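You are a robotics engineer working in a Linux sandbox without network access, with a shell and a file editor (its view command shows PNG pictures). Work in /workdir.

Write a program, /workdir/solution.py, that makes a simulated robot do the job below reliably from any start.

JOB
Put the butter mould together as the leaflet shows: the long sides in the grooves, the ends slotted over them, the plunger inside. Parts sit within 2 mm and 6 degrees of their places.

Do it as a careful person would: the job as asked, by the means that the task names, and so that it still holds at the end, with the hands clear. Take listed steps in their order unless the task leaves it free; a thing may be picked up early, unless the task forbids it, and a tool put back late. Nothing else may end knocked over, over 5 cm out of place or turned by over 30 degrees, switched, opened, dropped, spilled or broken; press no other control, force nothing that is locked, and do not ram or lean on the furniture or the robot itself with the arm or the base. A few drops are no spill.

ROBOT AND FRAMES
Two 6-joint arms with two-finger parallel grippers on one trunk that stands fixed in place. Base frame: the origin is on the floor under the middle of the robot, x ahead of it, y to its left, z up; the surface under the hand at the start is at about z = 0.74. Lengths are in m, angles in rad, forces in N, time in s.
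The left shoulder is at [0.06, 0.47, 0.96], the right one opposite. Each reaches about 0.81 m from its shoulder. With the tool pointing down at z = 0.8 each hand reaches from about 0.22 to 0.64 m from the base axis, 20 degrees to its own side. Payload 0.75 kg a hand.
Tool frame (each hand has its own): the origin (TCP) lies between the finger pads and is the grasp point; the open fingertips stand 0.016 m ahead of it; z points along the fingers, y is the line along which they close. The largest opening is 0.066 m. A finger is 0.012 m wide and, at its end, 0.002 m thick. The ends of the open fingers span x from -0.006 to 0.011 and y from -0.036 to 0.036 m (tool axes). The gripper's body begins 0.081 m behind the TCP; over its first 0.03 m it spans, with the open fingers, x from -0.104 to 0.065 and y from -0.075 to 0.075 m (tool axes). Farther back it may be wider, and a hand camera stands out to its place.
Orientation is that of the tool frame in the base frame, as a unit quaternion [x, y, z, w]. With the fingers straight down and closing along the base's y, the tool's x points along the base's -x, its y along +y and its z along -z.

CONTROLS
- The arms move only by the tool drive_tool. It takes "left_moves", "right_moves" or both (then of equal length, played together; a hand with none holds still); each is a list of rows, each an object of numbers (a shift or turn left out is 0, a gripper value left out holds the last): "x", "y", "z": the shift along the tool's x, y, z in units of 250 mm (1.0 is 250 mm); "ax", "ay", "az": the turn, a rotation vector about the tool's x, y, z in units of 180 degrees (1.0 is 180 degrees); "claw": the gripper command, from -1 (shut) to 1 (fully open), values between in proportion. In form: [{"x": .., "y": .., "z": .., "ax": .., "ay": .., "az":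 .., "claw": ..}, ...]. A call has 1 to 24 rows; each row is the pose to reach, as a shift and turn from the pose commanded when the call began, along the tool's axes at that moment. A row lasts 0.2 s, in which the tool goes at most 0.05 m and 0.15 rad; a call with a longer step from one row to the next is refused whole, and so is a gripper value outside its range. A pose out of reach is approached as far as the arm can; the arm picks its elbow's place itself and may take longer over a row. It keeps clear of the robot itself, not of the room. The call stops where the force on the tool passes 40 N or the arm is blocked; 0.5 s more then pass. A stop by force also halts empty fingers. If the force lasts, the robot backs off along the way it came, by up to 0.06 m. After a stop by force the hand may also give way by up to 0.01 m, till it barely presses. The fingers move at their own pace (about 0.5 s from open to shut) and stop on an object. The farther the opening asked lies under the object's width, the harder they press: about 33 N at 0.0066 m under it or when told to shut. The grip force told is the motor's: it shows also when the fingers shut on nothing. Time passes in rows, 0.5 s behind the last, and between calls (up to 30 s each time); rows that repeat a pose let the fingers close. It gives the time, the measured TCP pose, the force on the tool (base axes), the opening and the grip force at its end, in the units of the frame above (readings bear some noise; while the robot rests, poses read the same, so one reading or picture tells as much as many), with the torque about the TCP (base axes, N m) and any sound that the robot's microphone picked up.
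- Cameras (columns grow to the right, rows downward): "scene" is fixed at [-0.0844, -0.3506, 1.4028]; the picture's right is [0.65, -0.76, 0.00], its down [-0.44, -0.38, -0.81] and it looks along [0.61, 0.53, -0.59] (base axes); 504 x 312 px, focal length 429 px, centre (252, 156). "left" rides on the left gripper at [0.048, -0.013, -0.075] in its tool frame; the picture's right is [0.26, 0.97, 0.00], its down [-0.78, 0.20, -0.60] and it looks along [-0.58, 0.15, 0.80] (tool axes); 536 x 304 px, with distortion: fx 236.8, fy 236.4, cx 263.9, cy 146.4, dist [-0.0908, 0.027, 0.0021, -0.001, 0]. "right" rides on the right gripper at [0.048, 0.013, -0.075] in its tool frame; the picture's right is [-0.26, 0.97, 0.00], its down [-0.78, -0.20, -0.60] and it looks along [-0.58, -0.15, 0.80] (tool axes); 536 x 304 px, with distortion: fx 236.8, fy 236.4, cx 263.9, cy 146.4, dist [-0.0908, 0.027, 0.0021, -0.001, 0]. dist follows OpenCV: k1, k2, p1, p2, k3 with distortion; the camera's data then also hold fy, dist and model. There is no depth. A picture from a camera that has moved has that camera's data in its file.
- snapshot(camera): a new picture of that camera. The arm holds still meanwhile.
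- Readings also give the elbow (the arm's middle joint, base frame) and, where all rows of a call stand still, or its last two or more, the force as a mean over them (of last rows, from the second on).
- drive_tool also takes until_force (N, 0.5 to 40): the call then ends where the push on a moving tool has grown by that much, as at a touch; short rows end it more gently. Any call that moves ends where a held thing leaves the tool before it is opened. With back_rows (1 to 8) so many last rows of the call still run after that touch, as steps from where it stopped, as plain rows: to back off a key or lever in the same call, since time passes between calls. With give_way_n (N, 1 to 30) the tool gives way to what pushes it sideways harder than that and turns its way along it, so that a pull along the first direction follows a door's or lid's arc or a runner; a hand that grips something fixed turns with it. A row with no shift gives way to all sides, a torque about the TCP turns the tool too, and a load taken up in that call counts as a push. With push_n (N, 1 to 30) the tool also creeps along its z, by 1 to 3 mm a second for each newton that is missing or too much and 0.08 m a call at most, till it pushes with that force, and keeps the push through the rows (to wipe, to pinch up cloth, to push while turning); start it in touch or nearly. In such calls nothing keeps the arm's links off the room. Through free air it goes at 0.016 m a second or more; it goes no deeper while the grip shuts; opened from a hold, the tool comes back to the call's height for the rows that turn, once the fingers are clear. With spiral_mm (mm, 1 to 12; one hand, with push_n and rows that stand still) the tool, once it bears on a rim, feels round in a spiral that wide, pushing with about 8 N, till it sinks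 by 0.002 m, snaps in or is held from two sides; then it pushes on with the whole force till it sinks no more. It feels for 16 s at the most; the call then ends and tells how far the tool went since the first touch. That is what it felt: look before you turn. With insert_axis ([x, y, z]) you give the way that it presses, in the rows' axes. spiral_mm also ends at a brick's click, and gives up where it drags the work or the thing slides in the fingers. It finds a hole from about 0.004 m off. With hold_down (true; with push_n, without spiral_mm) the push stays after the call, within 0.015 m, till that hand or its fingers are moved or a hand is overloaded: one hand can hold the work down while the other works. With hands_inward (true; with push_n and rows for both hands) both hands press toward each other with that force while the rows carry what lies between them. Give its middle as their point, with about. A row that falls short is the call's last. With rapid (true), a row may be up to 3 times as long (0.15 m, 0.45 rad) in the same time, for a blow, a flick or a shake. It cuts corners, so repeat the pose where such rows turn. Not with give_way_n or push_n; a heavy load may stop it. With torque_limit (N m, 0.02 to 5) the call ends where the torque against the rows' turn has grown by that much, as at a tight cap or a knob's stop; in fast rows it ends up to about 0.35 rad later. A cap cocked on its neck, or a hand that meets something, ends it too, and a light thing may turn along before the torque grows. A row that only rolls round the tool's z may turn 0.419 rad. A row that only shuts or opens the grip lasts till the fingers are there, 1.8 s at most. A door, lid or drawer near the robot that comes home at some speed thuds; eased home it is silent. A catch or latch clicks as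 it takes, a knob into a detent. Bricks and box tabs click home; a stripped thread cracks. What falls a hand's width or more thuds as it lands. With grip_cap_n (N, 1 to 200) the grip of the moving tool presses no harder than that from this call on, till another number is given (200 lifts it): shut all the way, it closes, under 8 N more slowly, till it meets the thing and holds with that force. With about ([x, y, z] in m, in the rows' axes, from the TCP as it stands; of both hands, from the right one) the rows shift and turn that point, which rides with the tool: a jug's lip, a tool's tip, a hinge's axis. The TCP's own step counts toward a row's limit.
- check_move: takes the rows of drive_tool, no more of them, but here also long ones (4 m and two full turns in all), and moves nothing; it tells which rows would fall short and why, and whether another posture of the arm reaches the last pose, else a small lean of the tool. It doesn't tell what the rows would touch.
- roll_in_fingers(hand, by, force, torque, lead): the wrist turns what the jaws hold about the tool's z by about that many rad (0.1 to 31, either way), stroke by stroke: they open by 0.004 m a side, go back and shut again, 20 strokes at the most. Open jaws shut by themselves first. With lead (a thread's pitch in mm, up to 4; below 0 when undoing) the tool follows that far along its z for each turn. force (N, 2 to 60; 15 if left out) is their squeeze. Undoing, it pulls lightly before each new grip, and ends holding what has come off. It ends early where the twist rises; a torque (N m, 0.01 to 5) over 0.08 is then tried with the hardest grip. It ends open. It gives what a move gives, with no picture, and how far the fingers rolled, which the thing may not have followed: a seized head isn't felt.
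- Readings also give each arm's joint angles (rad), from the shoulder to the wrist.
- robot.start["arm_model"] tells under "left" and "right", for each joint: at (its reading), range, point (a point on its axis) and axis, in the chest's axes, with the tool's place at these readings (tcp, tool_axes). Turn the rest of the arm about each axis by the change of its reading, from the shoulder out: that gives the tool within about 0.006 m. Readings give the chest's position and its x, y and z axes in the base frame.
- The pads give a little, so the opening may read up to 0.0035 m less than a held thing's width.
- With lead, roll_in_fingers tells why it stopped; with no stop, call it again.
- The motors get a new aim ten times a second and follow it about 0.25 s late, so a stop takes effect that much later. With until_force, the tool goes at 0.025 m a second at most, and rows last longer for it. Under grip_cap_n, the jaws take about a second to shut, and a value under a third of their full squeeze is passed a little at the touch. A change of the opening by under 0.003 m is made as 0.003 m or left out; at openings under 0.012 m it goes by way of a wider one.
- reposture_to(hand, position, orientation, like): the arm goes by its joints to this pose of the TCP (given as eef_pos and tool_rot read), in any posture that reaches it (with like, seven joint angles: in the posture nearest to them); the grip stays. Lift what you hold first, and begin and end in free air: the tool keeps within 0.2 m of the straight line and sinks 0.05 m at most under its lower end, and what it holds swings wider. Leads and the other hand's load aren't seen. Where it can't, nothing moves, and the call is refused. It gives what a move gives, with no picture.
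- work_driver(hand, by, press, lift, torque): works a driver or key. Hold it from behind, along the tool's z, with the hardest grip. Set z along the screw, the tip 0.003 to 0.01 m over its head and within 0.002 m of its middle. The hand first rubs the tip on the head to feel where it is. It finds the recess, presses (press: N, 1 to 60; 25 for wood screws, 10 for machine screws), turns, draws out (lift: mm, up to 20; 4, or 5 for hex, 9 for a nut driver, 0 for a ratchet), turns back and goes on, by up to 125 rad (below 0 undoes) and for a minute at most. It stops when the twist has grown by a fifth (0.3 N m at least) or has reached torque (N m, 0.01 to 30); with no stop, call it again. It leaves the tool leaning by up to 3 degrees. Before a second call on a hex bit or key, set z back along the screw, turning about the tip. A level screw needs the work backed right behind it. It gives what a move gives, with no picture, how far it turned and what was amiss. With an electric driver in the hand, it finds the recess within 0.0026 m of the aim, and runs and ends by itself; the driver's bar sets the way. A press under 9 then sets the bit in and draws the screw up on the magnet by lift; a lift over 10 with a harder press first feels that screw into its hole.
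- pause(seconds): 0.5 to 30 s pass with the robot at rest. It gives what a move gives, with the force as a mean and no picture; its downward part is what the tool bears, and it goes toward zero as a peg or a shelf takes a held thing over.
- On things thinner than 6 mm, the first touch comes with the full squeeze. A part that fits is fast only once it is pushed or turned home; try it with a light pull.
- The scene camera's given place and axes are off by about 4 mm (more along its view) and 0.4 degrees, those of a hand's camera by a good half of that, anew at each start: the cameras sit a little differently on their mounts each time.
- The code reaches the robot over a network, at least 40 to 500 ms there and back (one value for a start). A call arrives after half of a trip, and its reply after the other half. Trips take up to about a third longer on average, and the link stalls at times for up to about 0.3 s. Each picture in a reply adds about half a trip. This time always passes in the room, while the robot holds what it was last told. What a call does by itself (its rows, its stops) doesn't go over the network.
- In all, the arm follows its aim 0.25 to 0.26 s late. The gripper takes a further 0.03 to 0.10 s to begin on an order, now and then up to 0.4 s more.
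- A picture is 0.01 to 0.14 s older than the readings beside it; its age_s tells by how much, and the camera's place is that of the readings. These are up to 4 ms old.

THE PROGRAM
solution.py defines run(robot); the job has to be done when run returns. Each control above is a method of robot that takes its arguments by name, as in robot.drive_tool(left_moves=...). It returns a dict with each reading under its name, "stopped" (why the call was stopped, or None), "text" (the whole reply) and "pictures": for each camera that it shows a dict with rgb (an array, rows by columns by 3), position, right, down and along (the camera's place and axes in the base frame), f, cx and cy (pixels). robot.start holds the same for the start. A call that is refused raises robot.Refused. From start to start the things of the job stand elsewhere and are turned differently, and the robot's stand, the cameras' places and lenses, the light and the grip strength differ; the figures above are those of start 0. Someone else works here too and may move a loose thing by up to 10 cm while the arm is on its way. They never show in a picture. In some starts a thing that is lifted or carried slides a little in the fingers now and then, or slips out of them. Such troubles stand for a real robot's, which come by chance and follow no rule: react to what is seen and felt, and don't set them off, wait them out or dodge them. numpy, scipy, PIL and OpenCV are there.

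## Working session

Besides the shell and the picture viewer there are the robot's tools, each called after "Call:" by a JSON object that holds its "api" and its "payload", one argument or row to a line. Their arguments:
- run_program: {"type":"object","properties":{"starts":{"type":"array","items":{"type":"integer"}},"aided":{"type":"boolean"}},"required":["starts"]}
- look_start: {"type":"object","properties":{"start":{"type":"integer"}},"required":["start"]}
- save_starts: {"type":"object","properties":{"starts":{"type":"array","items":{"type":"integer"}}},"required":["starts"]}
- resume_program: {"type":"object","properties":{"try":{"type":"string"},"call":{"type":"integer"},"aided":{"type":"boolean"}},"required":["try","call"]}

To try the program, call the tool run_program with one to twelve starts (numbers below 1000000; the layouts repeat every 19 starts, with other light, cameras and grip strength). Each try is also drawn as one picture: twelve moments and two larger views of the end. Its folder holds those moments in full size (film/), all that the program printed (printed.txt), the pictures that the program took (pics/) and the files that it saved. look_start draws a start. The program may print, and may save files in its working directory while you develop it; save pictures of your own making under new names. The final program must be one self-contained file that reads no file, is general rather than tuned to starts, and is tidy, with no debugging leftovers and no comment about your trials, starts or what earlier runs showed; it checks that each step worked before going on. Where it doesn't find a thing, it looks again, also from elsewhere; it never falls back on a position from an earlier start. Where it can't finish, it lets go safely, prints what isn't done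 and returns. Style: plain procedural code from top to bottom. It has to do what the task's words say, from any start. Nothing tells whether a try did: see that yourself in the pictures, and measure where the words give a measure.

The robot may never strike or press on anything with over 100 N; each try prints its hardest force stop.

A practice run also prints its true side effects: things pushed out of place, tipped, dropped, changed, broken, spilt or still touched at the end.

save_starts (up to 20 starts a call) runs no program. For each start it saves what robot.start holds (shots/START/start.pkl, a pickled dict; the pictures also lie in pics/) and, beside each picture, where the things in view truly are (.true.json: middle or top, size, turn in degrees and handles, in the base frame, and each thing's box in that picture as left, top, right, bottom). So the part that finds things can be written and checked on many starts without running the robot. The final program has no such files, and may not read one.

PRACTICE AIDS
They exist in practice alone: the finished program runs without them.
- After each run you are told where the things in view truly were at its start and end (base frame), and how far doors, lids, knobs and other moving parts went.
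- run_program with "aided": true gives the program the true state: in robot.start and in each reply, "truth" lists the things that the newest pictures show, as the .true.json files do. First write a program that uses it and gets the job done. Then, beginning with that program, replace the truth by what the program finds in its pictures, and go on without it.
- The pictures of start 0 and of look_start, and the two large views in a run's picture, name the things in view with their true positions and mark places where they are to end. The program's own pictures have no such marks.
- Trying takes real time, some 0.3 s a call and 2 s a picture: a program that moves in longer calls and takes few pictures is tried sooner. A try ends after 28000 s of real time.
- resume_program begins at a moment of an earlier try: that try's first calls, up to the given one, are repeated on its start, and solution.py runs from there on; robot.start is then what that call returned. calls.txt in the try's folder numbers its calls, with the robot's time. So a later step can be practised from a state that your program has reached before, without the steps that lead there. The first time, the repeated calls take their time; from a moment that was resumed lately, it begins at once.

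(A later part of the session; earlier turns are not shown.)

```bash
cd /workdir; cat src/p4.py
```

```text
# ---------------------------------------------------------------- choosing a grip

GRIPS = {"long": shift(20 * MM, 0, LONG_HEIGHT - 18 * MM), "end": shift(z=END_HEIGHT - 18 * MM),
         "plunger": shift(z=71 * MM)}
# What the fingers span when they take a part from its top, and from its side.
WIDTHS = {"long": (THICK, LONG_HEIGHT), "end": (THICK, END_HEIGHT), "plunger": (KNOB, STEM)}
# Where the base or a draining block is held to draw it: middle, width and gripping height of the strip between a
# groove and the outer side, or of the long side that stands in that groove.
HANDLES = {"base": (53.1 * MM, 28.8 * MM, 33 * MM), "block": (41.8 * MM, 16.5 * MM, 29 * MM),
           "long": (GROOVE_Y, THICK, 57 * MM)}


def list_grips(kind):
    """The ways to take a part, the best first, as (cost, the tool's pose in the part's frame). The tool leans
    where the arm's reach calls for it. Grips from the side are for a part that has fallen."""
    if kind == "plunger":
        spins = [turn("z", angle * DEG) for angle in range(0, 360, 15)]
        tops = [(0.16 * (abs(spin[0, 0]) > 0.01), spin @ GRIPS[kind]) for spin in spins]
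        sides = [spin @ shift(0, -3 * MM, 36 * MM) @ turn("x", -np.pi / 2) @ ACROSS for spin in spins]
    else:
        spins, (usual, _, height) = (np.eye(4), HALF_TURN), GRIPS[kind][:3, 3]
        tops = [(0.7 * (x != usual) + abs(x - usual), spin @ shift(x, 0, height))
                for spin, x in product(spins, MM * np.array([0, 20, -20, 38, -38]))]
        sides = [spin @ shift(x, 2 * MM, WIDTHS[kind][1] / 2) @ turn("x", -np.pi / 2)
                 for spin, x in product(spins, MM * np.array([17, -17, 43, -43]))]
    grips = []
    for lean in np.arange(0, 37, 3) * DEG:
        tool = POINT_DOWN @ turn("y", -lean)
        grips += [(cost + lean, top @ tool) for cost, top in tops]
        grips += [(2 + lean + 10 * norm(tips[:2, 3]), tips @ spin @ tool @ shift(z=-FINGERTIP))
                  for tips, spin in product(sides, (np.eye(4), HALF_TURN))]
    return sorted(grips, key=lambda item: item[0])


ALL_GRIPS = {kind: list_grips(kind) for kind in GRIPS}


def from_side(grip):
    return grip[2, 2] > -0.68


def width_at(kind, grip):
    return WIDTHS[kind][int(from_side(grip))]


def opening_for(kind, grip):
    return min(width_at(kind, grip) + 23 * MM, WIDEST)


def toward_shoulder(arm, tool):
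    """The cosine of the angle, seen from above, between the tool's x axis and the way to the shoulder."""
    way = (SHOULDER[arm["hand"]] - tool[:3, 3])[:2]
    return tool[:2, 0] @ way / norm(way)


def plan_part_grip(arm, kind, pose, bodies=()):
    """The best (cost, grip) with which the arm gets at the part without touching the bodies; or (inf, None)."""
    for cost, grip in ALL_GRIPS[kind]:
        tool = pose @ grip
        steep, turned = -tool[2, 2], toward_shoulder(arm, tool)
        if (steep > np.cos(50 * DEG) and turned >= 0 and reaches(arm, tool, 30 * MM) and strain(arm, tool) < 1
                and not collides(hand_points(tool, opening_for(kind, grip)), bodies)):
            return cost, grip
    return np.inf, None


def plan_grip(arm, pose, grip, most=36 * DEG):
    """The tool's pose at a grip on an upright thing, leaning as little as the arm's reach allows; or None."""
    for lean in np.arange(0, most + DEG, 3 * DEG):
        tool = inv(pose) @ facing(arm, pose) @ grip @ POINT_DOWN @ turn("y", -lean)
        if reaches(arm, pose @ tool, 30 * MM):
            return tool
    return None


def best_hand(cell, name):
    """The arm that gets at the part best, and its grip, which is None if there is no way. A part that comes up
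    on its side has to change hands, and is wanted in the left."""
    kind, pose, bodies = cell["things"][name]["kind"], pose_of(cell, name), bodies_around(cell, name)
    left, right = (plan_part_grip(arm, kind, pose, bodies) for arm in cell["arms"].values())
    if right[1] is None:
        return cell["arms"]["left"] if left[1] is not None else nearest_arm(cell, pose[:3, 3]), left[1]
    if right[0] + (-0.2 if from_side(right[1]) else 0.28) < left[0]:
        return cell["arms"]["right"], right[1]
    return cell["arms"]["left"], left[1]


def grip_on(cell, arm, name):
    """The tool's pose in the frame of the part that it holds."""
    return inv(true_mount(arm) @ cell["things"][name]["pose"])


# ---------------------------------------------------------------- handling the things

def close_in(cell, arm, name, grip, opening, sideways=1.5 * MM):
    """Brings the open hand to the grip on a thing, measuring the thing again on the way. A fallen part is known
    less well at first, and the fingers may hide it in the end."""
    planned, astray = pose_of(cell, name), cell["things"][name]["astray"]
    travel(arm, planned @ grip @ shift(z=-65 * MM), opening)
    for attempt in range(12):
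        seen = sight(cell, arm, take_view(cell, arm), name) or (astray and attempt > 0)
        if not seen or apart(pose_of(cell, name), planned)[0] > (20 if astray else 12) * MM:
            raise RuntimeError(f"the {name} has moved")
        target = pose_of(cell, name) @ grip
        off = to_vector(inv(target) @ true_tool(arm)) / (1 + 0.1 * attempt)
        if norm(off[:3]) < 2 * MM and abs(off[1]) < sideways and norm(off[3:]) < 1.2 * DEG:
            return
        settle(arm, target, -60 * MM * target[:3, 2], 0.5)
    raise RuntimeError(f"the hand didn't get to its place at the {name}")


def shut_on(arm, name, width):
    opening = arm["opening"]
    set_fingers(arm, 0)
    if abs(arm["opening"] - width) > 4.5 * MM:
        set_fingers(arm, min(opening, WIDEST))
        raise RuntimeError(f"the fingers missed the {name}")


def let_go(arm, opening):
    relax(arm)
    set_fingers(arm, opening)
    move(arm, true_tool(arm, "goal") @ shift(z=-55 * MM), step=10 * MM)


def holds(arm):
    return arm["opening"] > 5 * MM


def view_with(cell, arm, name):
    """A view from the hand that should be holding the part."""
    if not holds(arm):
        raise RuntimeError(f"the {name} isn't in the fingers")
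    return take_view(cell, arm)


def check_hold(cell, arm, view, name, fresh=False):
    """Measures the part in the fingers if the grip is fresh or the part has slid. Tells whether it was seen.
    The plunger's round knob can also roll between the pads."""
    spread = spread_of([0.3 * MM] * 3, 0.3 * DEG, 0.2 * DEG, 0.3 * DEG)
    if fresh:
        spread += spread_of([MM] * 3, 0, DEG, 0) + spread_of(0, 0, 0, 0.7 * DEG, 0, 4 * DEG) * (name == "plunger")
    rolls = range(-12, 13, 4) if name == "plunger" else [0]
    for others in ([(0, 0, roll) for roll in rolls], [(-8, 0, 0), (8, 0, 0), (0, -6, 0), (0, 6, 0)]):
        slides = [shift(x * MM, 0, z * MM) @ turn("y", pitch * DEG) @ turn("x", roll * DEG)
                  for x, pitch, roll in others for z in range(-4, 21, 4)]
        fit = measure_part(cell, arm, view, name, spread, slides, grip_on(cell, arm, name))
        if fit["even"] > 0.6:
            if fresh or fit["slid"]:
                cell["things"][name]["pose"] = fit["pose"]
            return True
    return False


def grasp(cell, arm, name, grip, pose):
    """Shuts the fingers on the part at that pose. They centre it, and square up a board."""
    off = to_vector(inv(true_tool(arm)) @ pose @ grip)
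    off[[1] if name == "plunger" else [1, 3, 5]] = 0
    shut_on(arm, name, width_at(cell["things"][name]["kind"], grip))
    put_on(cell, name, arm["hand"], true_tool(arm) @ from_vector(off) @ inv(grip))
    cell["things"][name].update(tries=0, pinches=0)


def lift(cell, arm, name):
    """Lifts the part that has just been grasped, and measures how it sits in the fingers."""
    move(arm, shift(z=40 * MM) @ true_tool(arm, "goal"), step=8 * MM)
    seen, grip = check_hold(cell, arm, view_with(cell, arm, name), name, fresh=True), grip_on(cell, arm, name)
    if seen and name != "plunger" and not from_side(grip):
        centre_fingers(arm, carry(cell["things"][name]["pose"], grip[:3, 3] * [1, 0, 1]))


def pick_up(cell, arm, name, grip):
    """Takes the part with the tool at this pose in its frame. At a part on its side the fingertips feel their
    way down to what it lies on."""
    thing = cell["things"][name]
    target = (thing["pose"] if thing["on"] else np.eye(4)) @ grip
    if from_side(grip):
        close_in(cell, arm, thing["on"] or name, target @ shift(z=-7 * MM), opening_for(thing["kind"], grip), 0.8 * MM)
        move(arm, true_tool(arm, "goal") @ shift(z=17 * MM), step=2 * MM)
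        relax(arm)
    else:
        close_in(cell, arm, thing["on"] or name, target, opening_for(thing["kind"], grip))
    grasp(cell, arm, name, grip, pose_of(cell, name))
    lift(cell, arm, name)


def drag(cell, arm, name, fits, farthest, widest_turn):
    """Takes hold of the base or a draining block and draws it, as little as will do, to where fits(pose)."""
    pose, kind = pose_of(cell, name), cell["things"][name]["kind"]
    side = np.sign(pose[:2, 1] @ (SHOULDER[arm["hand"]] - pose[:3, 3])[:2])
    if kind == "base" and any(side * cell["things"][part]["pose"][1, 3] > 0.02 for part in things_on(cell, name)):
        kind = "long"
    middle, width, height = HANDLES[kind]
    handle = shift(y=middle * side)
    grips = (plan_grip(arm, pose @ handle, shift(along, 0, height), most)
             for along, most in ((0, 0), (20 * MM, 0), (30 * MM, 36 * DEG)))
    grip = next((handle @ grip for grip in grips if grip is not None), None)
    x, y, _ = SHOULDER[arm["hand"]] - pose[:3, 3]
    room = min(clearance(cell, name, pose) - 2 * MM, 25 * MM)
    moves = product(np.arange(0, farthest + MM, 10 * MM), np.arange(-60, 61, 20) * DEG,
                    np.arange(-widest_turn, widest_turn + DEG, 5 * DEG))
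    for far, way, twist in sorted(moves, key=lambda move: move[0] + 0.002 * abs(move[1]) + 0.1 * abs(move[2])):
        step = far * np.array([np.cos(np.arctan2(y, x) + way), np.sin(np.arctan2(y, x) + way)])
        path = [shift(*step * share) @ pose @ turn("z", twist * share) for share in (0.25, 0.5, 0.75, 1)]
        if grip is not None and fits(path[-1]) and min(clearance(cell, name, spot) for spot in path) > room:
            break
    else:
        raise RuntimeError(f"the {name} can't be brought within reach")
    opening = width + (23 * MM if kind == "long" else 7 * MM)
    close_in(cell, arm, name, grip, opening)
    move(arm, true_tool(arm, "goal") @ shift(z=3 * MM), step=MM)
    shut_on(arm, name, width)
    held = inv(true_tool(arm)) @ pose_of(cell, name)
    move(arm, path[-1] @ inv(pose) @ true_tool(arm, "goal"), step=8 * MM)
    pose = true_tool(arm) @ held
    cell["things"][name]["pose"] = on_table(*pose[:2, 3], yaw_of(pose))
    loosen(cell, arm, name, 5 * MM, 2 * DEG)
    let_go(arm, opening)


def pull_clear(cell, arm, name):
    """Sets the shut fingertips on a fallen part that can't be gripped, and draws it toward open table."""
    shape, pose = shape_of(cell, name), pose_of(cell, name)
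    middle = carry(pose, middle_of(shape))
    top = 1 - cast(np.array([[0, 0, 1.0]]), [(shape, inv(shift(*middle[:2], 1) @ POINT_DOWN) @ pose)])[0][0]
    crowd = np.vstack([carry(body, other["points"]) for other, body in bodies_around(cell, name)])

    def unease(step):
        far = norm(middle + step - SHOULDER[arm["hand"]])
        return (np.exp(-norm((crowd - middle - step)[:, :2], axis=1) / 0.04).mean() + 10 * max(far - 0.5, 0) ** 2
                + 10 * max(0.33 - middle[0] - step[0], 0) ** 2)

    step = min((turn("z", way * DEG)[:3, 0] * 60 * MM for way in range(0, 360, 20)), key=unease)
    x, y, _ = SHOULDER[arm["hand"]] - middle
    spot = shift(*middle[:2], max(top, middle[2])) @ turn("z", np.arctan2(y, x))
    grip = plan_grip(arm, spot, np.eye(4), 45 * DEG)
    if grip is None:
        raise RuntimeError(f"the {name} is out of reach")
    tool = spot @ grip @ shift(z=-FINGERTIP)
    travel(arm, shift(z=25 * MM) @ tool, 0)
    move(arm, shift(z=-7 * MM) @ tool, shift(z=-10 * MM) @ shift(*step) @ tool, step=5 * MM)
    move(arm, shift(z=50 * MM) @ true_tool(arm, "goal"))
    forget(cell, name)


def free_spot(cell, arm, name, rest):
    """The roomiest spot where the arm can set its part down, resting like this, for the left hand to take."""
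    grip, again = grip_on(cell, arm, name), GRIPS[cell["things"][name]["kind"]] @ POINT_DOWN
    spots = []
    for x, y, swing in product(np.arange(0.28, 0.47, 0.02), np.arange(-0.1, 0.7, 0.025), (0, 0.6, -0.6)):
        heading = np.arctan2(SHOULDER[arm["hand"]][1] - y, SHOULDER[arm["hand"]][0] - x)
        spot = on_table(x, y, heading + swing - yaw_of(rest @ grip))
        if reaches(arm, spot @ rest @ grip, 0.06) and reaches(cell["arms"]["left"], spot @ again, 0.1):
            effort = 0.01 * abs(swing) + 0.02 * norm((spot - true_tool(arm))[:2, 3]) + 0.3 * max(0.36 - x, 0)
            room = clearance(cell, name, spot @ rest)
            spots.append((min(room, 0.07) + min(room, 0.035) - effort, spot @ rest))
    if not spots:
        raise RuntimeError(f"there is no spot to put the {name} on")
    return max(spots, key=lambda item: item[0])[1]


def put_down(cell, arm, name):
    """Stands the held part on the table, or lays it there if it is held from its side, and lets go of it."""
    kind, grip = cell["things"][name]["kind"], grip_on(cell, arm, name)
    rest = resting(SHAPES[kind], POINT_DOWN @ inv(grip)) if from_side(grip) else np.eye(4)
    spot = free_spot(cell, arm, name, rest)
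    park(other_arm(cell, arm))
    travel(arm, shift(z=40 * MM) @ spot @ grip)
    check_hold(cell, arm, view_with(cell, arm, name), name)
    settle(arm, shift(z=5 * MM) @ spot @ grip_on(cell, arm, name))
    move(arm, shift(z=-10 * MM) @ true_tool(arm, "goal"), step=2 * MM)
    pose = pose_of(cell, name)
    put_on(cell, name, None, pose if from_side(grip) else on_table(*pose[:2, 3], yaw_of(pose)), from_side(grip))
    let_go(arm, min(width_at(kind, grip) + 30 * MM, WIDEST))


def free_hands(cell):
    for arm in cell["arms"].values():
        for name in things_on(cell, arm["hand"]):
            put_down(cell, arm, name)


def plan_meeting(giver, taker, kind, held):
    """The part's pose and the taker's grip for a change of hands, with the two tools in a V between the arms."""
    busy = cKDTree(hand_points(held, width_at(kind, held)))
    plans = []
    for cost, grip in ALL_GRIPS[kind]:
        gap = busy.query(hand_points(grip, opening_for(kind, grip)))[0].min() if grip[2, 2] < -0.999 else 0
        for x, y, swing, tilt in product((0.34, 0.4), (-0.05, 0, 0.05), (-0.6, -0.3, 0, 0.3, 0.6), (-0.2, 0, 0.2)):
            if gap > 3 * MM:
                frame = turn("z", swing - np.sign(SHOULDER[giver["hand"]][1]) * np.pi / 2) @ turn("y", tilt)
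                ways = np.array([held[:3, 2] - grip[:3, 2], -held[:3, 2] - grip[:3, 2]])
                pose = from_vector(np.r_[0, 0, 0, Rotation.align_vectors(frame[:3, [0, 2]].T, ways)[0].as_rotvec()])
                pose = shift(x, y, 0.9) @ pose @ shift(*-grip[:3, 3])
                worst = max(strain(giver, pose @ held), strain(taker, pose @ grip),
                            strain(taker, pose @ grip @ shift(z=-0.14)))
                plans.append((max(worst, 0.8) + 0.1 * (worst + cost) - 20 * min(gap, 12 * MM), worst, pose, grip))
    plans = [plan for plan in plans if plan[1] < 1]
    return min(plans, key=lambda plan: plan[0])[2:] if plans else None


def hand_over(cell, giver, name):
    """Passes a part that is held from its side to the other hand, which takes it by its top."""
    taker, thing = other_arm(cell, giver), cell["things"][name]
    plan = plan_meeting(giver, taker, thing["kind"], grip_on(cell, giver, name))
    if plan is None:
        return put_down(cell, giver, name)
    pose, grip = plan
    opening, held = opening_for(thing["kind"], grip), thing["pose"]
    look_at(cell, taker, "base")
    park(taker)
    travel(giver, pose @ grip_on(cell, giver, name))
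    put_on(cell, name, None, pose_of(cell, name), astray=True)
    try:
        travel(taker, thing["pose"] @ grip @ shift(z=-0.14), opening)
        if not sight(cell, taker, take_view(cell, taker), name):
            raise RuntimeError(f"the {name} wasn't seen in the other hand")
        close_in(cell, taker, name, grip, opening)
    finally:
        pose = thing["pose"]
        thing.update(on=giver["hand"], pose=held, astray=False)
    grasp(cell, taker, name, grip, pose)
    let_go(giver, WIDEST)
    move(giver, true_tool(giver, "goal") @ shift(z=-60 * MM))
    park(giver)
    lift(cell, taker, name)


def find_on_block(cell, arm, view, name):
    """Notes how far a board has slid along its slot. One that leans in there counts as fallen."""
    thing = cell["things"][name]
    slides = [shift(x * MM) @ turn("x", roll * DEG) for x in range(-18, 19, 6) for roll in (0, -8, 8, -13, 13)]
    fit = measure_part(cell, arm, view, name, spread_of(MM, MM, 0.5 * MM, DEG, 0.3 * DEG, 0.5 * DEG), slides)
    pose = true_camera(arm) @ fit["pose"]
    if fit["even"] > 0.75 and pose[2, 2] < np.cos(5 * DEG):
        put_on(cell, name, None, pose, astray=True)
    elif fit["slid"]:
        thing["pose"] = thing["pose"] @ shift((inv(pose_of(cell, name)) @ pose)[0, 3])


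def take(cell, name):
    """Picks the part up with the hand that gets at it best; if none does, draws it or its block to a better spot."""
    thing = cell["things"][name]
    thing["tries"] += 1
    if thing["tries"] % 4 == 0:
        forget(cell, name)
    kind, holder = thing["kind"], thing["on"] or name
    free_hands(cell)
    locate(cell, holder)
    arm = best_hand(cell, name)[0]
    view = look_at(cell, arm, holder)
    if thing["on"] == kind + " rack":
        find_on_block(cell, arm, view, name)
    if thing["astray"]:
        sight_neighbours(cell, arm, view, name, thing["pose"][:3, 3])
    grip = plan_part_grip(arm, kind, pose_of(cell, name), bodies_around(cell, name))[1]
    say("GRIP", name, arm["hand"], None if grip is None else fmt(grip), "at", fmt(pose_of(cell, name)))
    if grip is not None:
        pick_up(cell, arm, name, grip)
    elif thing["on"] == kind + " rack":
        drag(cell, arm, holder, lambda spot: plan_part_grip(arm, kind, spot @ thing["pose"])[0] < 31 * DEG,
             40 * MM, 20 * DEG)
    elif best_hand(cell, name)[1] is None:
        pull_clear(cell, arm, name)


def sits_well(cell, name):
    """Whether the left hand holds the part at the usual spot, deep enough, and nearly straight down."""
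    thing = cell["things"][name]
    if thing["on"] != "left":
        return False
    grip, usual = grip_on(cell, cell["arms"]["left"], name), GRIPS[thing["kind"]]
    return (grip[2, 2] < -np.cos(25 * DEG) and grip[2, 3] < usual[2, 3] + 15 * MM
            and abs(grip[0, 3] * np.sign(grip[0, 0]) - usual[0, 3]) < 12 * MM)


def fetch(cell, name):
    """Gets the part into the left hand, by way of the other hand and the table if the first grip won't do."""
    for _ in range(10):
        arm = cell["arms"].get(cell["things"][name]["on"])
        if sits_well(cell, name):
            return
        if arm is None:
            take(cell, name)
        elif from_side(grip_on(cell, arm, name)):
            hand_over(cell, arm, name)
        else:
            put_down(cell, arm, name)
    raise RuntimeError(f"the {name} didn't come into the left hand")
```

View /workdir/runs/060_start406/film.png

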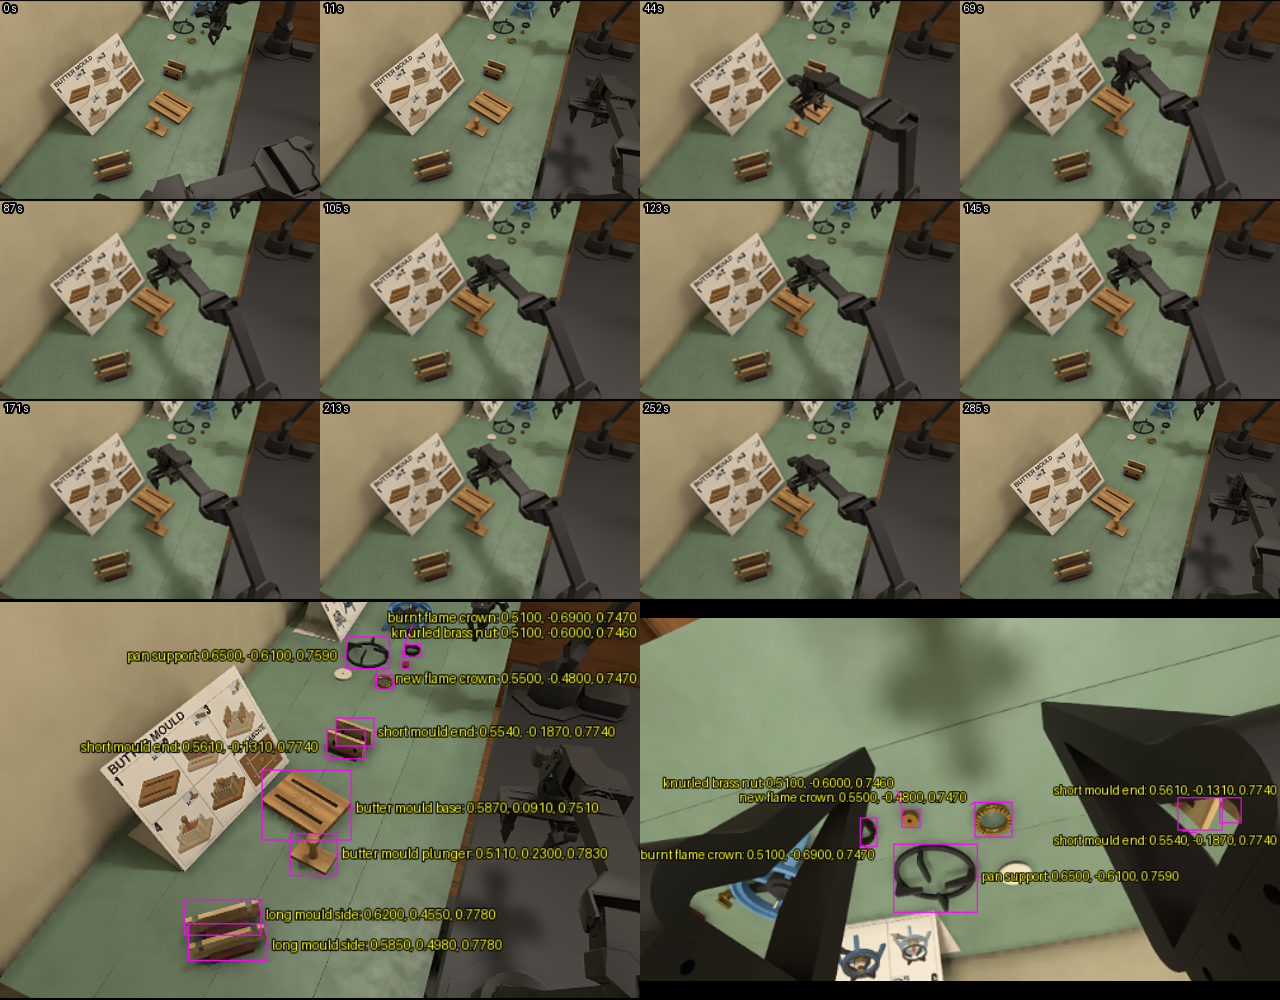

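```bash
cd /workdir && head -60 runs/060_start406/calls.txt | cut -c1-160
```

```text
1 5.8 s drive_tool
2 6.9 s reposture_to
3 9.9 s drive_tool
4 10.9 s reposture_to
5 11.3 s snapshot
6 31.4 s drive_tool
7 31.8 s snapshot
8 35.5 s drive_tool
9 36.6 s reposture_to
10 40.8 s drive_tool
11 41.1 s snapshot
12 44.1 s drive_tool
13 44.5 s snapshot
14 47.0 s drive_tool
15 47.2 s snapshot
16 49.4 s drive_tool
17 49.7 s snapshot
18 53.7 s drive_tool
19 54.0 s snapshot
20 57.8 s drive_tool
21 58.1 s snapshot
22 62.9 s pause
23 63.9 s drive_tool
24 65.3 s drive_tool
25 67.4 s drive_tool
26 69.4 s drive_tool
27 70.4 s reposture_to
28 71.4 s drive_tool
29 72.5 s drive_tool
30 73.5 s reposture_to
31 76.0 s drive_tool
32 76.2 s snapshot
33 79.0 s pause
34 80.1 s drive_tool
35 81.6 s drive_tool
36 83.6 s drive_tool
37 84.6 s drive_tool
38 85.7 s reposture_to
39 86.7 s drive_tool
40 87.7 s drive_tool
41 88.7 s reposture_to
42 90.3 s drive_tool
43 90.6 s snapshot
44 93.4 s pause
45 94.4 s drive_tool
46 95.9 s drive_tool
47 97.9 s drive_tool
48 98.9 s drive_tool
49 99.9 s reposture_to
50 100.9 s drive_tool
51 102.0 s drive_tool
52 103.0 s reposture_to
53 104.6 s drive_tool
54 104.9 s snapshot
55 107.6 s pause
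56 108.9 s drive_tool
57 110.3 s drive_tool
58 112.3 s drive_tool
59 113.4 s drive_tool
60 114.4 s reposture_to
```

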